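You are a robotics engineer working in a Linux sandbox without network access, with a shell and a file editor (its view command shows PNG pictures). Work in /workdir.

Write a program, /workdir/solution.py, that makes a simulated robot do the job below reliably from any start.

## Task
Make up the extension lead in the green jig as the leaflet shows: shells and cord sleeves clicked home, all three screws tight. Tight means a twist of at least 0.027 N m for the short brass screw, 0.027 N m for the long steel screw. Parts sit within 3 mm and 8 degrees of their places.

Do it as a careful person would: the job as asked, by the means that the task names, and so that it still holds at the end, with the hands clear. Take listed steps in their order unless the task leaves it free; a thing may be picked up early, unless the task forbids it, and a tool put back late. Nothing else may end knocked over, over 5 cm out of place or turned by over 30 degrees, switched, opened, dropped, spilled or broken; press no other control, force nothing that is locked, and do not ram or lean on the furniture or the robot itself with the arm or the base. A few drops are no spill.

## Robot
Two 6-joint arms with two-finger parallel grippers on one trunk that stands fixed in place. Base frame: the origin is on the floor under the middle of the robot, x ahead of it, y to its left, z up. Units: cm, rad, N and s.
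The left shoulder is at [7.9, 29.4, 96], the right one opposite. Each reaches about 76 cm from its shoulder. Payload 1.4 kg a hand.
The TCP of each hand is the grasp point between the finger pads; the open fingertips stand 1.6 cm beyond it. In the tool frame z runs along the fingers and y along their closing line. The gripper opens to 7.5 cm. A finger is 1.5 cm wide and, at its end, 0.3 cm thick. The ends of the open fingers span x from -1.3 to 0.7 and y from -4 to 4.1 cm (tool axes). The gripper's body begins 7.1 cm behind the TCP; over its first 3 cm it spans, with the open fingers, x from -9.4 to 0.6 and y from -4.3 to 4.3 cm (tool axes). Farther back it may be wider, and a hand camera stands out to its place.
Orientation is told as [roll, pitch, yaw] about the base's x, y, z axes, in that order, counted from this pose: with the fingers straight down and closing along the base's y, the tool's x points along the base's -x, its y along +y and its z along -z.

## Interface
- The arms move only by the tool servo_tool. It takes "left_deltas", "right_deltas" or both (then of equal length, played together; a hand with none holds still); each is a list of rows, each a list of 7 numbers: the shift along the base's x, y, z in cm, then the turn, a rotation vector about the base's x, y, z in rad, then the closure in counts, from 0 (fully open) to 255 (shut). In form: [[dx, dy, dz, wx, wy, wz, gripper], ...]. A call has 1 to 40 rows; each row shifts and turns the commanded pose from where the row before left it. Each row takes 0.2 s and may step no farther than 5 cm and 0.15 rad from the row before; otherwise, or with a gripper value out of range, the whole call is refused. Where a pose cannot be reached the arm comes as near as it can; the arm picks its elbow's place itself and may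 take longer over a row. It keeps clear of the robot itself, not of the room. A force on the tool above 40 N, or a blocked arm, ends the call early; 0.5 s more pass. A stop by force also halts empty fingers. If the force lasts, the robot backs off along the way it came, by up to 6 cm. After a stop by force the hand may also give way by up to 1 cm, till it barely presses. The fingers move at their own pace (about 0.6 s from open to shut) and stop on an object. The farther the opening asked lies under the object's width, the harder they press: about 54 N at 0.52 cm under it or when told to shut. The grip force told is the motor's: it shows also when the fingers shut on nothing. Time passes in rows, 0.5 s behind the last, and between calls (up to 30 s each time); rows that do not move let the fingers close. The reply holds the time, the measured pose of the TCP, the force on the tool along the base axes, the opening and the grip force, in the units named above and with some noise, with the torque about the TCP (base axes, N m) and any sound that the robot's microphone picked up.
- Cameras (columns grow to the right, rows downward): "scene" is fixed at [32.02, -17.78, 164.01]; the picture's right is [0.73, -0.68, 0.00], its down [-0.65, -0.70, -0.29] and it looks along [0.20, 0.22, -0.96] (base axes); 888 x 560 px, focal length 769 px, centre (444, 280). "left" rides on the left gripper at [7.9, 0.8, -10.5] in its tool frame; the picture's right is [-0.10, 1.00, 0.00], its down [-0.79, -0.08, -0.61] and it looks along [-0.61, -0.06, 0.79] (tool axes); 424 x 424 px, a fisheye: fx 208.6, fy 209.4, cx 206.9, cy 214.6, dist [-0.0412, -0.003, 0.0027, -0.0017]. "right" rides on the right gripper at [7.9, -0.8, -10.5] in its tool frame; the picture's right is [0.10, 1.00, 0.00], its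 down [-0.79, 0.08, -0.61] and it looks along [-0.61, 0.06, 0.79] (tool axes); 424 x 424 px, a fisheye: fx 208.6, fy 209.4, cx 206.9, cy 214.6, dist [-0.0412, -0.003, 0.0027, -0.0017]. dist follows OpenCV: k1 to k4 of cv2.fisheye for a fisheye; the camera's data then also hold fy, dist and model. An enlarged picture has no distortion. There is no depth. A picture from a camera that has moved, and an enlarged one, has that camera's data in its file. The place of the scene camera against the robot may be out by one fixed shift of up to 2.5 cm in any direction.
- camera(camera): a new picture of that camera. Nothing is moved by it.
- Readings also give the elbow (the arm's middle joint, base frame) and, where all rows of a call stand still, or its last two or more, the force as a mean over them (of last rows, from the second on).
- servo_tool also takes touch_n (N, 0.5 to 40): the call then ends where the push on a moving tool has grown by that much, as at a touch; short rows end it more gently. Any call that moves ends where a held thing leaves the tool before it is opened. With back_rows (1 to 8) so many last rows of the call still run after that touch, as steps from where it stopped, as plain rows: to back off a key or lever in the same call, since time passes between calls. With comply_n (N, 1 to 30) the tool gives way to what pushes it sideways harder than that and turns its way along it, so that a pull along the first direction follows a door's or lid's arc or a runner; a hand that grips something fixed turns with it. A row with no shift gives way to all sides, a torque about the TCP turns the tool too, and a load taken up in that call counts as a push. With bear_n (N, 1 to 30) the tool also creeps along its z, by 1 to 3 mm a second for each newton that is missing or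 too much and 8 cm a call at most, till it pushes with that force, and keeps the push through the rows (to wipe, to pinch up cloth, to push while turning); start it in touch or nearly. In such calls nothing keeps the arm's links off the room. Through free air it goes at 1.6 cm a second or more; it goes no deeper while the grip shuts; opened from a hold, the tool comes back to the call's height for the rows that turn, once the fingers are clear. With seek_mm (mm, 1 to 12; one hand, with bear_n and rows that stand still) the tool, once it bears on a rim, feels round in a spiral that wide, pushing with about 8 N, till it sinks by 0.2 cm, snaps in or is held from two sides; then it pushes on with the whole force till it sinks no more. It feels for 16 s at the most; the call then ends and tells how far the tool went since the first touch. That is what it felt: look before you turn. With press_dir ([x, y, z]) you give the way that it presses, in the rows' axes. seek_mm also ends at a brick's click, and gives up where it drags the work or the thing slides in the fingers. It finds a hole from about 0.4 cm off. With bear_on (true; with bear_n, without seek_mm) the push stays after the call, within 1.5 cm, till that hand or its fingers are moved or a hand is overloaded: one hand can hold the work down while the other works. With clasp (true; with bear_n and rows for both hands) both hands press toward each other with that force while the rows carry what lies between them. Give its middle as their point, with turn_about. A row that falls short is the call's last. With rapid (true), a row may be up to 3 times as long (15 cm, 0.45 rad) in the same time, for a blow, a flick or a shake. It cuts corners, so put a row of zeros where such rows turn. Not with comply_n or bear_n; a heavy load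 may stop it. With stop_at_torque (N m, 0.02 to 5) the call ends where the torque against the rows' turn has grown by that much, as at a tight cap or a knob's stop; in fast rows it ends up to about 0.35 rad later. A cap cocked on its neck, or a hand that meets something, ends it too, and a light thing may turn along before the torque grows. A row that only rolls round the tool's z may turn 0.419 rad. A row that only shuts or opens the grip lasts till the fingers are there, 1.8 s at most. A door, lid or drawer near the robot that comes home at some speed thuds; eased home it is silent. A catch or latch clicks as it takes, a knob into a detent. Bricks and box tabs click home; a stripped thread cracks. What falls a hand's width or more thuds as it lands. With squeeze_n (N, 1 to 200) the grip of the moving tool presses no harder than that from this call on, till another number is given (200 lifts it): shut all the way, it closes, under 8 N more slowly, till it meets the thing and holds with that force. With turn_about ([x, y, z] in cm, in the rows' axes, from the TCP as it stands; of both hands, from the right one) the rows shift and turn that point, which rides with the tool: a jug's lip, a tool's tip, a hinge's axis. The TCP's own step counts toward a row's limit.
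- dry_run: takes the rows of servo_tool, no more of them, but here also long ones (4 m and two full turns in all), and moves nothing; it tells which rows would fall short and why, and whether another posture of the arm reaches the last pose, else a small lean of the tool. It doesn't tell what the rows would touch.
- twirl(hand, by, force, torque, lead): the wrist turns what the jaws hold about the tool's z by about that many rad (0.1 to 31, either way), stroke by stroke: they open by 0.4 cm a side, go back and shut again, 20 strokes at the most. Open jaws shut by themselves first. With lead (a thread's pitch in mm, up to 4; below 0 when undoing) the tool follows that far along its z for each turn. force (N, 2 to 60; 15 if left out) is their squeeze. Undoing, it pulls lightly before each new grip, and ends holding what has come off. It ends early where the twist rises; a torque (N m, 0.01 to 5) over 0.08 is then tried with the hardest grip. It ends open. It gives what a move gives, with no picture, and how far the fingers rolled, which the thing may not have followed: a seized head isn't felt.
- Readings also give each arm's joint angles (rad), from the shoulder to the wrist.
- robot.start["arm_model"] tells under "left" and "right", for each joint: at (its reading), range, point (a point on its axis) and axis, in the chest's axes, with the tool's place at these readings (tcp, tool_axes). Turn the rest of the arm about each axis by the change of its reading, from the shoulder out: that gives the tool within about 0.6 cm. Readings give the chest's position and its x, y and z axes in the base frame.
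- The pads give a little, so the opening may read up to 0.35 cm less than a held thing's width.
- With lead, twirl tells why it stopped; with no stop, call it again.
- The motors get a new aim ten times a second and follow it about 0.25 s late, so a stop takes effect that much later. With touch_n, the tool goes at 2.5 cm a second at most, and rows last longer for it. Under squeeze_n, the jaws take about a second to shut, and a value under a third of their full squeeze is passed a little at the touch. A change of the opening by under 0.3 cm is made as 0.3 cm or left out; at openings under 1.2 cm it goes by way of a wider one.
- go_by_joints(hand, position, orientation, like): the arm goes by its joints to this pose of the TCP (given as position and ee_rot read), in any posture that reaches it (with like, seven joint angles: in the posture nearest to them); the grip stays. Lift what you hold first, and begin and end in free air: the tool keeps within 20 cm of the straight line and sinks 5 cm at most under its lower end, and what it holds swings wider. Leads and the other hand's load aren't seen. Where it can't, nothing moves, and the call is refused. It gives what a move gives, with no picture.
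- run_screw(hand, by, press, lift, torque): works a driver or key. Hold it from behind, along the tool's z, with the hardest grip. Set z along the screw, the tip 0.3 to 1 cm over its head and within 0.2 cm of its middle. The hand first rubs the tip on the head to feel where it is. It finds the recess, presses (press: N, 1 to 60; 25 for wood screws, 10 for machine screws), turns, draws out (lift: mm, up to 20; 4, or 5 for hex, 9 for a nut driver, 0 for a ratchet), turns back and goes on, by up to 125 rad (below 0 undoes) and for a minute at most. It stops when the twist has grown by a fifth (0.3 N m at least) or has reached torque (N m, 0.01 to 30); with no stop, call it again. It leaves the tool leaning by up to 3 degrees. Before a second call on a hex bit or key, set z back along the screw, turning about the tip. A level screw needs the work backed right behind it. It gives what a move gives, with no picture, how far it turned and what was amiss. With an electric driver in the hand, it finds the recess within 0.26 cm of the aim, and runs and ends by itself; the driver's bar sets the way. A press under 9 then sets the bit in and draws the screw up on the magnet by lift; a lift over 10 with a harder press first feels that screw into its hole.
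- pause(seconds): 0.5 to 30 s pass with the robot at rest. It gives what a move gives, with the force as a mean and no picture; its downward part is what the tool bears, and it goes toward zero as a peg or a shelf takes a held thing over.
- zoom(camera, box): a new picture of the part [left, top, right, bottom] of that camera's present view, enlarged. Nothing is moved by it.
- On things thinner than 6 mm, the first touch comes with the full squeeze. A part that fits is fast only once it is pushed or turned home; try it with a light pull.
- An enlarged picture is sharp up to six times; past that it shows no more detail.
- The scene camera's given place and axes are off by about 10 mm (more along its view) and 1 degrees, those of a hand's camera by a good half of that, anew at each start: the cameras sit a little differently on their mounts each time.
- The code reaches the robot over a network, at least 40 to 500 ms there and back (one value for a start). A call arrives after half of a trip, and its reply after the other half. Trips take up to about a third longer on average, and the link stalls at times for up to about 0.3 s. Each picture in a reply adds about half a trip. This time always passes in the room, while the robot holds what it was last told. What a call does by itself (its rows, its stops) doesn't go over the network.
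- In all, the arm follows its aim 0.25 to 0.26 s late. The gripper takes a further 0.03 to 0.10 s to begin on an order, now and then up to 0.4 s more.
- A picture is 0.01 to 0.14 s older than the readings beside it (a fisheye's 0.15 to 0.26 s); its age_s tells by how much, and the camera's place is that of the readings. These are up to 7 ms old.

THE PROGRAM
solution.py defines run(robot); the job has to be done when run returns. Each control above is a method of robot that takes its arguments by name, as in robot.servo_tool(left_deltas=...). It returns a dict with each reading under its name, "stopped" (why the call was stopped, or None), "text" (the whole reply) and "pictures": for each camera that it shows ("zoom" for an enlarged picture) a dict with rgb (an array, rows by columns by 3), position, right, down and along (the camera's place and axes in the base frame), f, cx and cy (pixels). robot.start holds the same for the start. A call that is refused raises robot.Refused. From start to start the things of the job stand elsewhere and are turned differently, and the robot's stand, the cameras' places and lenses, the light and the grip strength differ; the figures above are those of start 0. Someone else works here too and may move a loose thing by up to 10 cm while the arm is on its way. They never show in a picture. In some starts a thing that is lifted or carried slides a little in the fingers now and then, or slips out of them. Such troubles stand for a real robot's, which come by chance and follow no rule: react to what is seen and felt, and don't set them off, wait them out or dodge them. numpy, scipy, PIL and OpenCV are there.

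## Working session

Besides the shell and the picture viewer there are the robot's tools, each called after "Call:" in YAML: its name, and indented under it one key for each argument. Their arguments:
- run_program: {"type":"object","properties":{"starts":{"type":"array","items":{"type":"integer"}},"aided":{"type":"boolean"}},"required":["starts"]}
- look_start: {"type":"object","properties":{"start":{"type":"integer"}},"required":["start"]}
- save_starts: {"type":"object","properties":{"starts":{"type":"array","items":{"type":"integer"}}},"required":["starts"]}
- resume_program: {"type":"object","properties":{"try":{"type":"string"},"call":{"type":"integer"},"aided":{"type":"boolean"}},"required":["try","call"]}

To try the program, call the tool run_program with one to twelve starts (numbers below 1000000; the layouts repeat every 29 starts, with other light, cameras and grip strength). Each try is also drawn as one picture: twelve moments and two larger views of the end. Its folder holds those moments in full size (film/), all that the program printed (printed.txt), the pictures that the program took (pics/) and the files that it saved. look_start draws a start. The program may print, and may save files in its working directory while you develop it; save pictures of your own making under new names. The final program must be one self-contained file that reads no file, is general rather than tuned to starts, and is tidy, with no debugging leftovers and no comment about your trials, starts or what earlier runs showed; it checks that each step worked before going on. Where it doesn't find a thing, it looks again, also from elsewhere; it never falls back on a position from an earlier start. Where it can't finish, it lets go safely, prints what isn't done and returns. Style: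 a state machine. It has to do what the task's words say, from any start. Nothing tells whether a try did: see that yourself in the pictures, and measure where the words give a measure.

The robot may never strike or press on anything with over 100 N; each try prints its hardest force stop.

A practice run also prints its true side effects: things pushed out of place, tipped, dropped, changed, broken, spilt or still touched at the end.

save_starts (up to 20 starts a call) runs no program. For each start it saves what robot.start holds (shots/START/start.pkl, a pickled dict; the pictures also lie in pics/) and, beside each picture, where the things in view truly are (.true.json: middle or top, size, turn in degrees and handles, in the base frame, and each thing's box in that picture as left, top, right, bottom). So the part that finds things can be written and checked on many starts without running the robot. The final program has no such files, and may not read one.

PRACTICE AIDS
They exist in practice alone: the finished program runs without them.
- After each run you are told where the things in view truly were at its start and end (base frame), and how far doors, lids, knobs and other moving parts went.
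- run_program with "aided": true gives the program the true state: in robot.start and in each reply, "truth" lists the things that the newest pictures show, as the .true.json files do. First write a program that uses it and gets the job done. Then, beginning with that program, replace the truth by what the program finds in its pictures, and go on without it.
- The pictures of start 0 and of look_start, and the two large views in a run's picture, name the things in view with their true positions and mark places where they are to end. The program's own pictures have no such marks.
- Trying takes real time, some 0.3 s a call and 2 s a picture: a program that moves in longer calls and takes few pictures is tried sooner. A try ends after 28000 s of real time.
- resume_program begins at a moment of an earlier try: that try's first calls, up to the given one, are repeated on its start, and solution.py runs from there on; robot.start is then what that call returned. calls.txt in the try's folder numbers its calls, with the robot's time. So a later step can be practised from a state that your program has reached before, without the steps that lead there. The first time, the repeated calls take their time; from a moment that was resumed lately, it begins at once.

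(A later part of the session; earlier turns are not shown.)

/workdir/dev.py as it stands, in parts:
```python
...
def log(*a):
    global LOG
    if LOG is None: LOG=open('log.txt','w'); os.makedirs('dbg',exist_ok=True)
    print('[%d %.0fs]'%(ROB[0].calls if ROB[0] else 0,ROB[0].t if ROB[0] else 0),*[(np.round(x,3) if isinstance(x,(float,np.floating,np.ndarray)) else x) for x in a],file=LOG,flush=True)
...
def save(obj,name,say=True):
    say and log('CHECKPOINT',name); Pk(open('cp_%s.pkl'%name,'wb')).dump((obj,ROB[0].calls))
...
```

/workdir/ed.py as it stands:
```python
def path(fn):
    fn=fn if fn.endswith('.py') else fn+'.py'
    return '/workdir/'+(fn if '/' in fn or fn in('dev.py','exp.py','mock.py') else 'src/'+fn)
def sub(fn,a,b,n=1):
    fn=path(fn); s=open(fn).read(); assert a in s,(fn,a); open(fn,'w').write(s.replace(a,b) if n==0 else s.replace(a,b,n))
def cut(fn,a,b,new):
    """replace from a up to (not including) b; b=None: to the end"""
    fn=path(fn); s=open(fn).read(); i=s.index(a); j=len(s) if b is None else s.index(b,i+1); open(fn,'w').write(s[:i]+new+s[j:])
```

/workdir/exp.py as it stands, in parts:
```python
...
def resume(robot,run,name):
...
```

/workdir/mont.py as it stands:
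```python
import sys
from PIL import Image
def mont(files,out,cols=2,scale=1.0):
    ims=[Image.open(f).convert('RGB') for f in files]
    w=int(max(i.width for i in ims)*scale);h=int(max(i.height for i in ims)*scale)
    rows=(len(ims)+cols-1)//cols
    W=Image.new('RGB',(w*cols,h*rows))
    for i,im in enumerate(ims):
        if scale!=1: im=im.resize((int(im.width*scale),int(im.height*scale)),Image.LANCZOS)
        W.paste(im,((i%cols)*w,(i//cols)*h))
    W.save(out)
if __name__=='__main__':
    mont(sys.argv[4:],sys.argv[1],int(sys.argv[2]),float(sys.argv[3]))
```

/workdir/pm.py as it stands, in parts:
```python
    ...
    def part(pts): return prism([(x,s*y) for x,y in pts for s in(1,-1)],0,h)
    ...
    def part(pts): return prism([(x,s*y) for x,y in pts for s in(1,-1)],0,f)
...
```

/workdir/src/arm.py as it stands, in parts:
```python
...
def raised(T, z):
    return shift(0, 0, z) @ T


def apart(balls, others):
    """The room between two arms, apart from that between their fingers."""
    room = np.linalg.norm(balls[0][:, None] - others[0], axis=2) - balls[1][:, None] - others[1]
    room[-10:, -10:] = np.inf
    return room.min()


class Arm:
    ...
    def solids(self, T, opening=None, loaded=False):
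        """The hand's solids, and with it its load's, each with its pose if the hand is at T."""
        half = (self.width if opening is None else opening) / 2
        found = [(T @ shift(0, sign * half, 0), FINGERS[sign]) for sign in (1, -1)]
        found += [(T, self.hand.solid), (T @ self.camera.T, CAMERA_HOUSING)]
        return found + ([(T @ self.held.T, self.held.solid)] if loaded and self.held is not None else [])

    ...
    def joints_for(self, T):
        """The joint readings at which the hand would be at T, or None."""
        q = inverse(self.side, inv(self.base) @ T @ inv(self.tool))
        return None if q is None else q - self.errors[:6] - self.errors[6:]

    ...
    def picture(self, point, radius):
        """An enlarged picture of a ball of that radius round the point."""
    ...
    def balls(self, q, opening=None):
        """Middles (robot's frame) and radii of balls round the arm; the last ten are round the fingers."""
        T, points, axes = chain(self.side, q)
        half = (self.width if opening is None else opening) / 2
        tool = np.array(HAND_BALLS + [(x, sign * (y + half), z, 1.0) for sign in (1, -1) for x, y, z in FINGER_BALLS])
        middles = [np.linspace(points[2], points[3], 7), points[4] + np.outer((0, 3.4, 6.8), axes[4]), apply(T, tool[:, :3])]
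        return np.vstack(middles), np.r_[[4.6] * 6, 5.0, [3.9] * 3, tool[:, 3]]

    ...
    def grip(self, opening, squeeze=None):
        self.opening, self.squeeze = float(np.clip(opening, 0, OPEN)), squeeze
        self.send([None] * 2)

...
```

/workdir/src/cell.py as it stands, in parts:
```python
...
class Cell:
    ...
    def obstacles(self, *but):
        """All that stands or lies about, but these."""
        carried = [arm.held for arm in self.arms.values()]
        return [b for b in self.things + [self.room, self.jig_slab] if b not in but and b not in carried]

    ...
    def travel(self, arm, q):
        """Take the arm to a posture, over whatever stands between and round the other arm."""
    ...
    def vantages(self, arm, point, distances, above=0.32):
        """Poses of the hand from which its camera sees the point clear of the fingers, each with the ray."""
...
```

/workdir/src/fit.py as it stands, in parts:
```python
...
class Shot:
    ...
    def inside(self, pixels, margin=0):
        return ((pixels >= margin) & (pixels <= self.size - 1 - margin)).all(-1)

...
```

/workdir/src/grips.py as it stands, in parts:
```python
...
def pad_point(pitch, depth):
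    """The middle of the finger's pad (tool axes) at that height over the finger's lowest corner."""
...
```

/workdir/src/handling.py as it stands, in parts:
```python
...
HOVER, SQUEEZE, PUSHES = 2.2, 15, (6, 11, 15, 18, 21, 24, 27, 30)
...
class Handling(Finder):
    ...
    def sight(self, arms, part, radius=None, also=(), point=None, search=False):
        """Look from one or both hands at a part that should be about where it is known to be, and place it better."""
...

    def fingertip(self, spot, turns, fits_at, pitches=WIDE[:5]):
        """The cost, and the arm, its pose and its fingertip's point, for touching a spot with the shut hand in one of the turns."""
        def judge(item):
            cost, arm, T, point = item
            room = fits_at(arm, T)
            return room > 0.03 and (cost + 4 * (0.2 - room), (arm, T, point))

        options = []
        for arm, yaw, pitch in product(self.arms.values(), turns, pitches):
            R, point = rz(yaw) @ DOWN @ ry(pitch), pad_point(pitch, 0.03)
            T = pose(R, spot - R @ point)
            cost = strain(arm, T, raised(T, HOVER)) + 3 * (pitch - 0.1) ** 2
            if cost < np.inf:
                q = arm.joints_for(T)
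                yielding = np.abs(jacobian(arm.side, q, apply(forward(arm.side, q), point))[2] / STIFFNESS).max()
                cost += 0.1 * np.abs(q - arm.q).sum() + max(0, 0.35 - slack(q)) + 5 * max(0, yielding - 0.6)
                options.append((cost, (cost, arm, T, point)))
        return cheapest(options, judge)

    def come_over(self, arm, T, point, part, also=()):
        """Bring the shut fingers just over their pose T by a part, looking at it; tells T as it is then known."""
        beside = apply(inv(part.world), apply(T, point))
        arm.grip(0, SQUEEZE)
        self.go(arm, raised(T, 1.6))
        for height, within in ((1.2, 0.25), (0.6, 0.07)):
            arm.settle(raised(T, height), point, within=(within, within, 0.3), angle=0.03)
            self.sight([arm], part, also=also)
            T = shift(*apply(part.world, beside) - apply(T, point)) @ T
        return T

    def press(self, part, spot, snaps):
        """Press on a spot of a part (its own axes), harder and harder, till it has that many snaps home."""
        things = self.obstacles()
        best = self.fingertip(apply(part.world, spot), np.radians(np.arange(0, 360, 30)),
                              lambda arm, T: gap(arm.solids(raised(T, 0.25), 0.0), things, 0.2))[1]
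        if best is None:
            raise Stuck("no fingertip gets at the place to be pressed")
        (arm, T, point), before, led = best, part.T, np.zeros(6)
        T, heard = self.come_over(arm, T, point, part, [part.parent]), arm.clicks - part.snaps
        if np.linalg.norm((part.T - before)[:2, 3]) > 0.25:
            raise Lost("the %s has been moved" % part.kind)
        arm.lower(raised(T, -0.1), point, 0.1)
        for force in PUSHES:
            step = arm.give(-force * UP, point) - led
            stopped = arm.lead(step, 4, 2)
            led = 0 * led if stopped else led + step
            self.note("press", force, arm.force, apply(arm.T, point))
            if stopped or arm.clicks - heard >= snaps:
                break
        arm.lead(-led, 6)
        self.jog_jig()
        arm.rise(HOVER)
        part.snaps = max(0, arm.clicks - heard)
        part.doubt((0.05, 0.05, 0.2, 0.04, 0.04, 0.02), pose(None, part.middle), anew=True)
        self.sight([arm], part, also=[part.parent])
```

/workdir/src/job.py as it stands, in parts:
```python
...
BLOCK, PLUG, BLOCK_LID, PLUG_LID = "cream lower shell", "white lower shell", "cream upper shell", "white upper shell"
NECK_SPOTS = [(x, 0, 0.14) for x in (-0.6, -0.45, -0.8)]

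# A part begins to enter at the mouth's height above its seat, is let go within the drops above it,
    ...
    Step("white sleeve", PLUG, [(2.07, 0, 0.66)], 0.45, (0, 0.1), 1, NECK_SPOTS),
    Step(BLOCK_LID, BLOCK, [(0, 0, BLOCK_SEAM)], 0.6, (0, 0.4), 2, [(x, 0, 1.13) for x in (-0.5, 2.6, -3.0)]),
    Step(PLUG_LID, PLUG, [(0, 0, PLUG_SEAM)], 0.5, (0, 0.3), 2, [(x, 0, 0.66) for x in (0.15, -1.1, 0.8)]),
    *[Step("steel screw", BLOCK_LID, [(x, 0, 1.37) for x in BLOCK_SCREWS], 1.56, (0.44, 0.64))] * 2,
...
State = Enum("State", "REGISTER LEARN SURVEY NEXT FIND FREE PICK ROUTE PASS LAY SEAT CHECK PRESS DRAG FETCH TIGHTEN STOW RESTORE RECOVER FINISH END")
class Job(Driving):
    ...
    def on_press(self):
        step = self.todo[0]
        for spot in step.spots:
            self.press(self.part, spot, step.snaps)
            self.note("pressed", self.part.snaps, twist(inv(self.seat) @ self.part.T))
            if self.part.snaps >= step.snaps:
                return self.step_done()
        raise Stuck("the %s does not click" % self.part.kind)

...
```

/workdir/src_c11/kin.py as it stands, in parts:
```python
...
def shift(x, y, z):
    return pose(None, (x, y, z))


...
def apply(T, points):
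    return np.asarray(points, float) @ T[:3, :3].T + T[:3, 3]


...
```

```bash
cd /workdir; cat src/grips.py; cat exp.py; cat rs.sh full.sh
```

```text
from arm import *

# ---------------------------------------------------------------- ways to hold each part

FINGER_OUTLINE = np.array([(EDGE_X, -1.0), (EDGE_X, 1.46), (0.54, TIP_Z), (-0.45, TIP_Z), (-0.95, 1.08)])
PITCHES, STEEP = np.radians([0, -12, 12, -24, 24, -34, 34]), np.radians([-24, -32, -40, -46])
WIDE = np.radians([0, -12, 12, -24, 24, -36, 34, -48])


def pad_point(pitch, depth):
    """The middle of the finger's pad (tool axes) at that height over the finger's lowest corner."""
    down, side = np.array([-np.sin(pitch), np.cos(pitch)]), np.array([np.cos(pitch), np.sin(pitch)])
    rim = np.vstack([np.linspace(a, b, 40) for a, b in zip(FINGER_OUTLINE[:-1], FINGER_OUTLINE[1:])])
    level = (rim @ down).max() - depth
    under = rim[rim @ down >= level] @ side
    x, z = level * down + (under.min() + under.max()) / 2 * side
    return np.array([x, 0, z])


def pinches(middles, half, across, downs, depth, cost=0.0, pitches=PITCHES, rolls=(0,), flips=(1, -1)):
    """Grips on a block-shaped place of a part; the fingers reach that deep past the face they come in by."""
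    axes = {"x": np.eye(3)[0], "y": np.eye(3)[1], "z": np.eye(3)[2]}
    width = 2 * np.dot(half, axes[across])
    for middle, name, flip, roll, pitch in product(middles, downs.split(), flips, np.radians(rolls), pitches):
        y, z = flip * axes[across], axes[name[1]] * (1 if name[0] == "+" else -1)
        reach = max(depth, 0.3 + width / 2 * abs(np.sin(roll))) if roll else depth
        point = middle + z * (0.55 * reach - abs(np.dot(half, z)))
        R = np.c_[np.cross(y, z), y, z] @ rx(roll) @ ry(pitch)
        yield Grip(pose(R, point - R @ pad_point(pitch, 0.45 * reach)), width, cost + 1.5 * (pitch - 0.1) ** 2 + 9 * abs(roll))


def shell_grips(xs, half, depth):
    middles = [(x, 0, half[2]) for x in xs]
    return [*pinches(middles, half, "y", "-z", depth, rolls=(0, -4, 4, -8, 8, -13, 13)), *pinches(middles, half, "y", "+z", depth, 0.5),
            *pinches(middles, half, "z", "-y +y", 0.9, 0.5)]


def screw_grips(shank, depth):
    head, half = [(0, 0, -0.13)], (0.27, 0.27, 0.13)
    return [*pinches(head, half, "y", "-z", depth, 0, WIDE, flips=(1,)), *pinches([(0, 0, -0.17)], half, "y", "-x", 0.46, 0, np.radians([-36, -42])),
            *pinches([(0, 0, -shank)], (0.145, 0.145, 0.4), "y", "-x", 0.26), *pinches(head, half, "y", "-x", 0.46, 0.5)]


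def prong_grips():
    pin, block = [(x, 0, 0.15) for x in (-0.35, -0.6, -0.8)], [(x, 0, 0.0) for x in (1.0, 1.25)]
    grips = [*pinches(pin[:2], (0.6, 0.2, 0.2), "y", "-z +z", 0.34), *pinches(block, (0.35, 0.25, 0.35), "y", "-z +z", 0.52, 0.3),
             *pinches(block, (0.35, 0.25, 0.35), "z", "-y +y", 0.38, 0.3), *pinches(pin, (0.6, 0.2, 0.2), "z", "-y +y", 0.34, 0.4)]
    for grip in grips:
        pad = apply(grip.T, (0, 0, 1.4))[0]
        grip.cost += 0.25 * (pad < 0.3 and grip.T[0, 0] > 0) + 0.8 * max(0, -0.4 - pad, pad - 1.1)
    return grips


def rail_grips():
    clips, half = [(x, 0, 0.0) for x in (0, -2.8, 2.8)], (0.4, 0.21, 0.555)
    grips = [*pinches(clips, half, "y", "-z +z", 0.4), *pinches(clips, half, "z", "-y +y", 0.33)]
    for grip in grips:
        grip.cost += 0.15 * abs(grip.T[0, 3])
    return grips


def sleeve_grips():
    half = (0.6, 0.44, 0.45)
    return [*pinches([(0.55, 0, 0)], half, "y", "-z", 0.62), *pinches([(0.9, 0, 0)], half, "y", "-z", 0.62, 0.6),
            *pinches([(1.25, 0, 0)], half, "y", "+z", 0.62, 0.5),
            *pinches([(1.25, 0, 0)], half, "z", "-y +y", 0.62, 0.5)]


GRIPS = {
    "cream lower shell": [*shell_grips((0, -2.4, 2.4), (0.6, 1.83, 0.45), 0.62),
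                          *pinches([(x, 0, 0.45) for x in BLOCK_SCREWS], (0.38, 0.38, 0.45), "x", "-z", 0.5, 0.5, STEEP)],
    "cream upper shell": shell_grips((0, -2.4, 2.4), (0.6, 1.85, 0.565), 0.75),
    "white lower shell": [*shell_grips((-0.55, -0.25), (0.6, 1.37, 0.34), 0.48),
                          *pinches([(PLUG_SCREW, 0, 0.34)], (0.38, 0.38, 0.34), "x", "-z", 0.38, 0.5, STEEP)],
    "white upper shell": shell_grips((-0.55, -0.25), (0.6, 1.37, 0.34), 0.5),
    "black sleeve": sleeve_grips(), "white sleeve": sleeve_grips(), "prong": prong_grips(), "rail": rail_grips(),
    "steel screw": screw_grips(1.45, 0.42), "brass screw": screw_grips(1.17, 0.38),
    "jig": [*pinches([(x, BLOCK_Y, 2.3) for x in (4.1, -4.1)], (0.2, 2.3, 0.5), "y", "-z", 0.85)],
}


def rough_grips(solid, P):
    """Grips from above, across or along a thing that lies at P in whatever way."""
    points, middle = apply(P, solid.outline), apply(P, solid.middle)
    long = P[:3, np.argmax(solid.high - solid.low)]
    for turn in np.radians([0, 20, -20, 90, 180, 200, 160, 270]):
        frame = pose(rz(np.arctan2(long[1], long[0]) + turn), middle) @ pose(DOWN)
        local = apply(inv(frame), points)
        for x in np.linspace(local[:, 0].min() - 0.2, local[:, 0].max() + 0.2, 9):
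            slab = local[np.abs(local[:, 0] - x) < 0.55]
            if len(slab) and np.ptp(slab[:, 0]) > 0.25 and np.ptp(slab[:, 1]) < OPEN - 1.1:
                low, high = slab.min(0), slab.max(0)
                place, half = np.r_[x, (low + high)[1:] / 2], (high - low) / 2
                for grip in pinches([place], half, "y", "+z", min(1.6 * half[2], 0.9), 0, WIDE, (0, -10, 10), (1,)):
                    yield Grip(inv(P) @ frame @ grip.T, grip.width, grip.cost + abs(x) / solid.radius + 1.5 * abs(np.sin(2 * turn)) + abs(np.sin(turn)), True)


def shun(kind, failed):
    """Make the grips dearer that are like one that has failed."""
    for grip in GRIPS.get(kind, ()):
        if any(np.linalg.norm(twist(inv(S @ grip.T) @ failed.T) * (1, 1, 1, 3, 3, 3)) < 0.6 for S in likenesses(kind)):
            grip.cost += 0.5


# The screwdriver is fetched by its neck from the side, and worked on the roll joint's axis, deep between the fingers.
SIDEWAYS = ry(-1.22) @ DOWN @ rz(np.pi)
FETCHING_GRIP = Grip(pose(SIDEWAYS, (0, 0, 7.4) - SIDEWAYS @ (-0.1, 0, 0.8)), 1.9)
WORKING_GRIP = Grip(pose(DOWN, (0, 0, 13.4) - DOWN @ (-TCP_OFFSET, 0, -5.4)), 1.66)
from dev import *
TOP=Job
Grip.rough=False
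def resume(robot,run,name):
    cell=load(robot,glob.glob('/workdir/runs/*'+run+'*')[-1]+'/cp_%s.pkl'%name)
    for k,v in dict(berth=BERTH,grip=None,failed=None,jig_home=None,stowed=True,false_leads=[],unregistered=[],unlearnt=[],unsurveyed=[],overview=[]).items(): cell.__dict__.setdefault(k,v)
    for a in cell.arms.values():
        if 'cast' not in a.__dict__: a.cast=a.wood-(0.16,0.32)
    if not isinstance(getattr(cell,'last_seen',0),dict): cell.last_seen={}
    for p in cell.parts: p.__dict__.setdefault('turns',0.); p.__dict__.setdefault('snaps',0)
    if getattr(cell,'part',None) is not None and cell.todo and cell.state.name=='ROUTE': cell.route=Route(cell,cell.part,cell.goal())
    return cell
def truth(name):
    t=getattr(ROB[0],'last_truth',[]); t=t if isinstance(t,list) else t.get('things',[])
    return [x for x in t if name in x.get('name','')]
def views(cell,arm,point,radius,n=3,dist=15,free=(),rays=None):
    rays=rays or []; point=np.array(point,float)
    for k in range(n):
        c,T=cell.vantage(arm,point,dist,rays)
        if T is None: break
        cell.go(arm,T); rays.append(unit(point-arm.camera.world[:3,3])); cell.look(arm,point,radius,free)
        for b in free: log(short(b),tw(b.T),np.sqrt(np.diag(b.cov)))
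def gdesc(h): 
    T=h.T; return '%s tilt=%s x=%s open=%.2f cost=%.2f gT=%s w=%.2f drop=%.2f'%(h.arm.side,np.degrees(np.arcsin(T[2,:2])).round(0),T[:2,0].round(1),h.opening,h.cost,h.grip.T[:3,3].round(2),h.grip.width,h.drop)
_pick,_put=Handling.pick,Handling.put
def pick(s,part,hold,*a,**k): log('PICK',gdesc(hold),tw(part.world)); return _pick(s,part,hold,*a,**k)
def put(s,hold,onto,seat,*a,**k): log('PUT',gdesc(hold),tw(seat)); return _put(s,hold,onto,seat,*a,**k)
Handling.pick,Handling.put=pick,put
def truelog(cell):
    if cell.state.name in('CHECK','NEXT') and (cell.part is not None) and cell.part.kind!='screwdriver':
        J=truth('board'); 
        if not J: return
        Jx,Jy=J[0]['centre'][0],J[0]['centre'][1]+3; key=cell.part.kind.split(); key=key[0]+' cord' if 'sleeve' in key else cell.part.kind
        o=[np.array([-(t['centre'][1]-Jy),t['centre'][0]-Jx,t['centre'][2]-73,(t.get('yaw',0)+270)%360-180,t.get('tilt',0)]) for t in truth(key) if 'centre' in t]
        if o: log('TRUE',min(o,key=lambda v:np.linalg.norm(v[:3]-cell.part.middle)),'est',cell.part.middle.round(2))
HOOK[0]=truelog
def go(cell):
    import dev; dev.T0=time.time()
    try: cell.run()
    except Enough: log('ENOUGH')
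    except Exception:
        import traceback; log('CRASH',traceback.format_exc())
#!/bin/bash
# rs.sh run cp [extra python] : solution.py that resumes a checkpoint
cat > /workdir/solution.py <<X
import sys; sys.path.insert(0,'/workdir')
from exp import *
def run(robot):
    cell=resume(robot,'$1','$2')
    $3
    go(cell)
X
#!/bin/bash
# full.sh [extra python] : solution.py for whole runs with dev hooks
cat > /workdir/solution.py <<X
import sys; sys.path.insert(0,'/workdir')
from exp import *
def run(robot):
    DUMP[0]=False
    $1
    go(Job(Proxy(robot)))
X
```

```bash
cd /workdir; cat > e1.py <<'EOF'
from ed import *
sub('handling.py','''    def fingertip(self, spot, turns, fits_at, pitches=WIDE[:5]):
        """The cost, and the arm, its pose and its fingertip's point, for touching a spot with the shut hand in one of the turns."""''',
'''    def fingertip(self, spot, turns, fits_at, pitches=WIDE[:5], opening=0.0):
        """The cost, and the arm, its pose and its fingertip's point, for touching a spot with both fingers shut, or with one."""''')
sub('handling.py','''        for arm, yaw, pitch in product(self.arms.values(), turns, pitches):
            R, point = rz(yaw) @ DOWN @ ry(pitch), pad_point(pitch, 0.03)
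''','''        for arm, yaw, pitch, side in product(self.arms.values(), turns, pitches, (1, -1) if opening else (0,)):
            R, point = rz(yaw) @ DOWN @ ry(pitch), pad_point(pitch, 0.03) + (0, side * (opening / 2 + 0.15), 0)
''')
sub('handling.py','''    def come_over(self, arm, T, point, part, also=()):
        """Bring the shut fingers just over their pose T by a part, looking at it; tells T as it is then known."""
        beside = apply(inv(part.world), apply(T, point))
        arm.grip(0, SQUEEZE)
''','''    def come_over(self, arm, T, point, part, under=None, opening=0.0):
        """Bring the fingers just over their pose T by a part, looking at it and at what is under it; tells T as it is then known."""
        anchor = under or part
        beside = apply(inv(anchor.world), apply(T, point))
        arm.grip(opening, SQUEEZE)
''')
sub('handling.py','''            self.sight([arm], part, also=also)
            T = shift(*apply(part.world, beside) - apply(T, point)) @ T
''','''            self.sight([arm], part, also=[under] if under else [])
            T = shift(*apply(anchor.world, beside) - apply(T, point)) @ T
''')
s=open('src/handling.py').read()
a=s.index('    def press(self, part'); b=s.index('        if np.linalg.norm((part.T - before)')
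s=s[:a]+'''    def press(self, part, seat, spot, snaps):
        """Press on a spot of a part that lies on its seat, harder and harder, till it has that many snaps home."""
        things, P = self.obstacles(), part.parent.world @ seat
        turns = np.arctan2(P[1, 0], P[0, 0]) + np.radians(spot.turns)
        best = self.fingertip(np.r_[apply(P, spot.place)[:2], apply(part.world, spot.place)[2]], turns,
                              lambda arm, T: gap(arm.solids(raised(T, 0.25), spot.opening), things, 0.2), spot.pitches, spot.opening)[1]
        if best is None:
            return
        (arm, T, point), before, led = best, part.T, np.zeros(6)
        T, heard = self.come_over(arm, T, point, part, part.parent, spot.opening), arm.clicks - part.snaps
'''+s[b:]
open('src/handling.py','w').write(s)
sub('job.py','''NECK_SPOTS = [(x, 0, 0.14) for x in (-0.6, -0.45, -0.8)]
''','''Spot = namedtuple("Spot", "place turns pitches opening", defaults=[range(0, 360, 30), WIDE[:5], 0.0])

# A sleeve's neck lies in a notch that is too narrow for both fingers: one finger presses it, or the corner of both from inside.
NECK_SPOTS = [Spot((-0.75, 0, 0.14), (0, 180), WIDE[:3], 3.2), Spot((-1.15, 0, 0.12), (0, 180), WIDE[3:5]), Spot((-0.6, 0, 0.14))]
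''')
sub('job.py','[(x, 0, 1.13) for x in (-0.5, 2.6, -3.0)]','[Spot((x, 0, 1.13)) for x in (-0.5, 2.6, -3.0)]')
sub('job.py','[(x, 0, 0.66) for x in (0.15, -1.1, 0.8)]','[Spot((x, 0, 0.66)) for x in (0.15, -1.1, 0.8)]')
sub('job.py','self.press(self.part, spot, step.snaps)','self.press(self.part, self.seat, spot, step.snaps)')
EOF
python3 e1.py; grep -n "come_over\|fingertip(" src/*.py
cat > solution.py <<'EOF'
import sys; sys.path.insert(0,'/workdir')
from exp import *
def run(robot):
    c=resume(robot,'071_start30','619'); c.state=State.PRESS; part=c.part
    DUMP[0]=False
    L=c.arms['left']; k=[0]
    p=apply(part.world,(-0.3,0,0))
    opts=[(abs(ray[0])+3*abs(ray[2]),T) for T,q,ray in c.vantages(L,p,(16,20,24)) if gap(L.solids(T),c.obstacles(),1.5)>=1.5]
    co=c.come_over
    def come_over(arm,T,point,*a,**kw):
        r=co(arm,T,point,*a,**kw); log('ARM',arm.side,T[:3,0],T[:3,2],point)
        if k[0]==0 and arm is not L:
            for _,V in sorted(opts,key=lambda o:o[0]):
                if apart(L.balls(L.joints_for(V)),arm.balls(arm.q))>3.5 and gap(L.solids(V),arm.bodies,3)>=3: c.travel(L,L.joints_for(V)); break
        return r
    c.come_over=come_over
    note=c.note
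    def n2(what,*a):
        note(what,*a)
        if what=='press' and a[0] in (6,15):
            s=L.picture(p,1.5); Image.fromarray(s.rgb).save('side%02d.png'%k[0]); k[0]+=1
    c.note=n2
    for spot in [Spot((-0.75,0,.14),(0,180),WIDE[:3],3.2),Spot((-0.6,0,.14),(0,180),WIDE[1:3],3.2),Spot((-0.9,0,.14),(0,180),WIDE[:3],3.2)]:
        c.press(part,c.seat,spot,1); log('pressed',part.snaps)
        if part.snaps: break
EOF
```

```text
src/handling.py:217:    def fingertip(self, spot, turns, fits_at, pitches=WIDE[:5], opening=0.0):
src/handling.py:236:    def come_over(self, arm, T, point, part, under=None, opening=0.0):
src/handling.py:252:        best = self.fingertip(np.r_[apply(P, spot.place)[:2], apply(part.world, spot.place)[2]], turns,
src/handling.py:257:        T, heard = self.come_over(arm, T, point, part, part.parent, spot.opening), arm.clicks - part.snaps
src/plan.py:113:                extra, how = self.fingertip(back + aside * np.cross(UP, way) - behind * way, turns, fits_at, WIDE)
src/plan.py:137:        T = self.come_over(arm, T, point, body)
```

Call:
resume_program:
  try: "071_start30"
  call: 619
  aided: true

```text
start 30: the program ran to its end; ended at 1295 s after 26 calls; force stops 0; side effects: none; picture: runs/075_start30/film.png
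truly, at the start (base frame, cm): brass prong middle [49.4, 12.2, 73.3], turned 104.0 degrees; brass contact rail middle [48.8, 18.5, 74.3], turned -90.0 degrees; brass prong middle [45.7, 12.9, 73.3], turned -6.0 degrees; brass contact rail middle [54.1, 24.3, 73.5], turned 20.0 degrees; white lower shell middle [60.8, 9.5, 74.0], turned -90.0 degrees; cream lower shell middle [61.0, 18.5, 74.0], turned -90.0 degrees; white upper shell middle [54.6, 9.5, 74.0], turned -90.0 degrees; cream upper shell middle [57.1, 34.3, 73.1], turned 90.0 degrees; white cord sleeve middle [57.0, -16.1, 74.0], turned -90.0 degrees; black cord sleeve middle [51.2, -16.6, 74.0], turned -90.0 degrees; yellow flat screwdriver middle [60.1, 26.8, 79.7], turned -90.0 degrees; green jig middle [53.8, -2.0, 74.4], turned -90.0 degrees; orange tester screwdriver middle [68.0, 30.1, 72.6], turned -12.0 degrees; lead work board middle [53.8, -5.0, 74.6], turned -90.0 degrees; white plug middle [72.2, 27.9, 74.0], turned 161.0 degrees; white plug middle [72.8, 24.1, 73.3], turned -151.0 degrees
truly, at the end (base frame, cm): brass prong middle [57.6, -2.1, 75.1], turned -89.0 degrees; brass contact rail middle [51.9, -1.7, 75.3], turned -91.0 degrees; brass prong middle [55.7, -2.2, 75.1], turned -89.0 degrees; brass contact rail middle [50.0, -1.7, 75.3], turned -91.0 degrees; white lower shell middle [56.7, -4.3, 74.9], turned -90.0 degrees; cream lower shell middle [50.9, -2.1, 75.0], turned -91.0 degrees; white upper shell middle [54.4, 9.4, 74.0], turned -91.0 degrees; cream upper shell middle [57.1, 34.3, 73.1], turned 90.0 degrees; white cord sleeve middle [56.6, -16.2, 74.0], turned -91.0 degrees; black cord sleeve middle [50.8, -6.9, 75.4], turned -88.0 degrees; short brass screw middle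 [48.9, 24.5, 73.2], turned -45.0 degrees; green jig middle [53.5, -2.1, 74.4], turned -91.0 degrees; lead work board middle [53.5, -5.1, 74.6], turned -91.0 degrees; short grey cord middle [53.5, -25.5, 73.4]; extension lead leaflet middle [77.5, -5.8, 84.4], turned -90.0 degrees; yellow flat screwdriver middle [60.1, 26.6, 79.7], turned -91.0 degrees
```

```bash
cd /workdir; cat runs/075_start30/log.txt | cut -c1-170 | tail -40; ls runs/075_start30/*.png; python3 mont.py 2>&1 | head -3
```

```text
[624 1266s] look #1 r 0.52 u2=22 jig:0.64/688(40) cream_lower:0.61/2238(56) black_sleeve:0.47/719(24) | b:0.00,0.00,-0.00,0.4,0.1,0.1 c:-0.00,-0.00,-0.00,0.0,0.0,0.0
[628 1270s] look #2 r 0.52 u2=13 jig:0.65/642(40) cream_lower:0.62/2225(57) black_sleeve:0.48/664(24) | b:0.00,0.00,-0.00,0.2,0.1,0.0
[628 1270s] ARM right [-0.978  0.009  0.208] [-0.208  0.002 -0.978] [-0.398  1.75   1.58 ]
[635 1280s] press 6 [ 0.467 -0.569  7.949] [ 4.404 -2.785  2.46 ]
[637 1283s] press 11 [ 0.402 -1.113 12.484] [ 4.515 -2.813  2.378]
[638 1284s] press 15 [-0.299  0.157 16.75 ] [ 4.514 -2.893  2.264]
[640 1287s] press 18 [-0.295  0.547 18.123] [ 4.408 -3.023  2.132]
[641 1289s] SOUND heard: snap
[641 1289s] press 21 [-0.72   0.471 18.99 ] [ 4.523 -3.176  1.861]
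[645 1295s] look #3 r 0.52 u2=18 jig:0.70/779(50) cream_lower:0.57/2347(51) black_sleeve:0.46/724(22) | b:0.05,-0.03,-0.20,4.2,-3.4,1.6 c:-0.00,-0.00,0.00,-0.0,-0.0,-0.0
[645 1295s] pressed 1
runs/075_start30/film.png
runs/075_start30/side00.png
runs/075_start30/side01.png
Traceback (most recent call last):
  File "/workdir/mont.py", line 13, in <module>
    mont(sys.argv[4:],sys.argv[1],int(sys.argv[2]),float(sys.argv[3]))
```

```bash
cd /workdir; python3 mont.py pics/a.png 2 1.5 runs/075_start30/side00.png runs/075_start30/side01.png
```

```text
(no output)
```

View /workdir/pics/a.png

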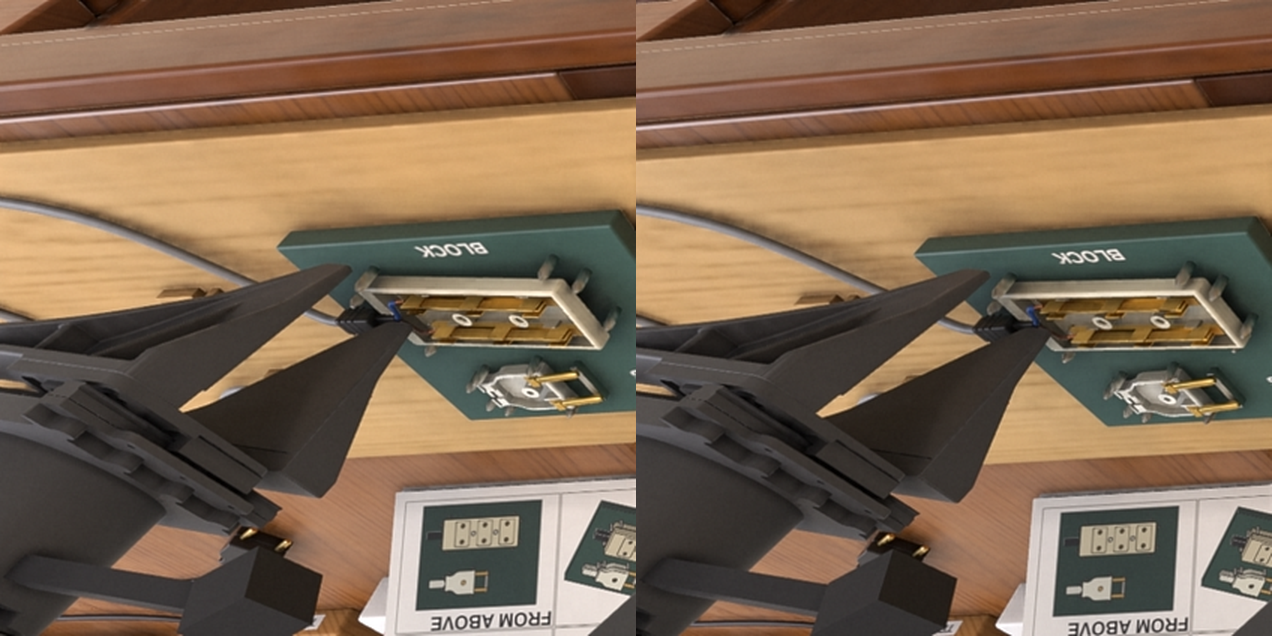

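```bash
cd /workdir; python3 - <<'EOF'
from ed import *
sub('job.py','''NECK_SPOTS = [Spot((-0.75, 0, 0.14), (0, 180), WIDE[:3], 3.2), Spot((-1.15, 0, 0.12), (0, 180), WIDE[3:5]), Spot((-0.6, 0, 0.14))]''',
'''NECK_SPOTS = [*[Spot((x, 0, 0.14), (0, 180), WIDE[:3], 3.2) for x in (-0.75, -0.6)],
              Spot((-1.15, 0, 0.12), (0, 180), WIDE[3:5]), Spot((-0.6, 0, 0.14))]''')
EOF
sed -n '/^\[7[6-9][0-9] /p;/^\[8[0-9][0-9] /p' runs/071_start35/log.txt | grep -v "look #" | cut -c1-150 | head -60; cat t6.py; cat t14.py
```

```text
[772 1514s] press 6 [ 0.633 -0.786  6.873] [-0.56  -2.623  3.482]
[773 1516s] press 11 [ 0.25  -1.094 11.529] [-0.503 -2.691  3.266]
[774 1518s] press 15 [-2.009  0.995 15.116] [-0.469 -2.752  3.158]
[775 1520s] press 18 [-0.115 -0.52  17.715] [-0.407 -2.799  3.031]
[776 1522s] SOUND heard: snap, snap
[776 1522s] press 21 [-1.475  0.86  20.227] [-0.401 -3.015  2.717]
[777 1524s] SOUND heard: pop
[780 1528s] pressed 1 [ 0.054 -0.048  0.01   0.027 -0.002 -0.   ]
[792 1546s] press 6 [-0.45  -1.316  8.414] [ 2.684 -2.732  3.377]
[793 1548s] press 11 [ 0.397 -1.442 12.306] [ 2.652 -2.887  3.198]
[794 1550s] press 15 [ 0.258 -1.821 15.732] [ 2.719 -2.959  3.111]
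[795 1552s] press 18 [ 0.046 -1.532 18.385] [ 2.745 -3.002  3.013]
[796 1554s] press 21 [-0.291 -0.828 21.441] [ 2.816 -3.126  2.846]
[797 1556s] press 24 [-0.538 -1.068 23.968] [ 2.869 -3.215  2.699]
[798 1558s] press 27 [-0.126 -2.094 25.698] [ 2.909 -3.271  2.562]
[799 1559s] press 30 [-0.749 -0.489 28.454] [ 2.991 -3.473  2.087]
[803 1565s] pressed 1 [ 0.05   0.015  0.063  0.029 -0.008 -0.001]
[812 1581s] press 6 [-0.414 -0.13   6.948] [-2.961 -2.651  3.365]
[813 1582s] press 11 [ 0.967 -1.581  9.947] [-2.959 -2.814  3.139]
[814 1584s] press 15 [-0.285  0.33  14.404] [-3.049 -2.904  3.029]
[815 1586s] press 18 [ 0.216 -0.75  16.564] [-2.996 -2.951  2.93 ]
[816 1588s] press 21 [-0.58   0.929 19.709] [-2.97  -3.036  2.762]
[817 1590s] press 24 [-0.286 -0.586 22.174] [-2.905 -3.09   2.597]
[818 1592s] press 27 [ 0.198 -0.797 24.474] [-2.881 -3.142  2.508]
[819 1594s] STOPPED stopped in row 6 (right hand): the arm was blocked (hand on something outside); the commanded pose is now the measured one
[819 1594s] press 30 [-0.503 -0.466 26.545] [-3.    -2.295  3.6  ]
[823 1601s] pressed 1 [ 0.057 -0.046  0.045  0.028 -0.     0.012]
[823 1601s] trouble the cream upper shell does not click
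[823 1601s] == RECOVER cream upper shell real 1995 cpu 322
[837 1631s] examined #142 l 0.82/0.86/0.77 u2=7 cream_upper:0.82/3257(214) | c:0.02,0.12,0.06,0.7,0.0,-0.1 [211]
[837 1631s] == PICK cream upper shell real 2028 cpu 338
[837 1631s] route cream upper shell 0.258
[837 1631s] PICK right tilt=[12.  1.] x=[-1. -0.] open=4.80 cost=0.10 gT=[2.58 0.   2.04] w=3.70 drop=0.00 [ 0.09 -2.44  2.56  0.88  0.13  0.22]
[839 1648s] spotter 1.451
[854 1672s] shut [-0.022 -0.037  0.116 -0.     0.005  0.001] 3.66 3.7 16.5
[857 1675s] == ROUTE cream upper shell real 2052 cpu 344
[857 1675s] step SEAT 0.14 True
[857 1675s] == SEAT cream upper shell real 2052 cpu 344
[857 1675s] PUT right tilt=[12. -1.] x=[-1.  0.] open=4.80 cost=0.14 gT=[2.58 0.   2.04] w=3.70 drop=0.00 [0.  0.  0.9 0.  0.  0. ]
[858 1679s] spotter 1.336
[874 1698s] put (array([-0.044,  0.077,  0.026]), array([ 0.003,  0.002, -0.002])) [ 0.709 -1.401  0.688]
[879 1703s] seat cream upper shell [-0.02  -0.011  0.066  0.025  0.     0.004]
[879 1703s] == CHECK cream upper shell real 2073 cpu 350
[879 1703s] TRUE [-0.  -2.6  3.   0.   0. ] est [ 0.02 -2.56  3.09]
[879 1703s] check cream upper shell [-0.02  -0.011  0.066  0.025  0.     0.004]
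[879 1703s] == PRESS cream upper shell real 2073 cpu 350
[891 1731s] press 6 [-1.81   2.118  6.407] [-0.537 -2.678  3.403]
[892 1733s] press 11 [-0.134 -0.428 11.066] [-0.394 -2.755  3.236]
[893 1735s] press 15 [ 0.477 -0.922 14.773] [-0.468 -2.843  3.064]
[894 1737s] press 18 [-0.297 -0.235 17.338] [-0.49  -2.902  2.978]
[895 1739s] SOUND heard: snap
[895 1739s] press 21 [ 0.185 -0.328 19.868] [-0.437 -2.922  2.81 ]
[898 1743s] pressed 2 [ 0.022  0.002 -0.07   0.034 -0.007  0.007]
[898 1743s] == NEXT white upper shell real 2097 cpu 353
[898 1743s] TRUE [-0.  -2.5  2.9  0.   0. ] est [ 0.05 -2.53  2.95]
[898 1743s] == PICK white upper shell real 2097 cpu 353
[898 1743s] route white upper shell 2.823
[898 1743s] PICK left tilt=[-34.   8.] x=[-0.8  0.1] open=3.84 cost=0.04 gT=[-1.   -0.2   1.79] w=2.74 drop=0.00 [-11.5   0.8   0.6   0.    0.    0. ]
# kinematic dry run of the job from a checkpoint: t6.py run cp [python]
from mock import *
run=sys.argv[1]; old=mock(run,sys.argv[2]); cell=Job.__new__(Job); cell.__dict__.update(old.__dict__); old.robot.r.cell=cell
for a in cell.arms.values(): a.__dict__.setdefault('clicks',0)
for p in cell.parts: p.__dict__.setdefault('turns',0.); p.snaps=2
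for k,v in dict(berth=BERTH,grip=None,failed=None,jig_home=None,stowed=True,trouble=None,todo=list(LEAFLET),seated=[],tight=[],part=None,route=None,how=None,troubles=0,state=State.NEXT).items(): cell.__dict__.setdefault(k,v)
cell.todo=LEAFLET[len(cell.seated):]; cell.berth=BERTH
Driving.stands_firm=lambda s:True
_roll=Arm.roll
Arm.roll=lambda s,a,*b,**k:(_roll(s,a,*b,**k),a<0 and cell.slack_screws[0].turns>5.5)[1]
Detecting.revisit=Detecting.seek=lambda s,p:None
LIMIT[:]=[600,"FIND"]
exec(sys.argv[3] if len(sys.argv)>3 else '')
go(cell)
print(os.popen("grep -E '%s' log.txt | grep -vE '== (CHECK|NEXT|ROUTE|SEAT|PICK)' | sed -E 's/ +/ /g' | cut -c1-130"%os.environ.get('P','==|route|step|trouble|shove|detour')).read())
from rep import *
import sys,pickle
from multiprocessing import Pool
NV=int(os.environ.get('NV',2))
def job(c):
    t=time.process_time()
    try: cell,part,d,res,shots=do(c)
    except Exception as e:
        import traceback; return '%s %s %d ERR %s'%(c[0],c[1],c[2],traceback.format_exc()[-200:]),[]
    f=res[-1]
    s='%-5s %s %4d %-5s v%d d=%s %s t%.1f'%(c[0],c[1][4:],c[2],c[3][:5],len(shots),np.r_[d[:3].round(2),np.degrees(d[3:]).round(0)],'LOST' if f is None else '%.2f/%d(%.0f)'%(f.share(part),f.lengths(part)[1],f.evidence(part)),time.process_time()-t)
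    return re.sub(r' +',' ',s),[tile(cell,part,sh,'%s %s %d'%(c[0],c[1][4:],c[2])) for sh in shots[:NV]]
if __name__=='__main__':
    kinds=sys.argv[1].split(','); whats=sys.argv[2].split(',')
    C=[c for s in (sys.argv[3].split(',') if len(sys.argv)>3 else range(30,42)) for c in cases('071_%s'%s,kinds) if c[4] and c[0] in whats and not (c[0]=='put' and c[5]!='SEAT')]
    R=Pool(2).map(job,C,1)
    for s,_ in R: print(s)
    grid([i for _,ims in R for i in ims],8,'/workdir/pics/a.png')
```

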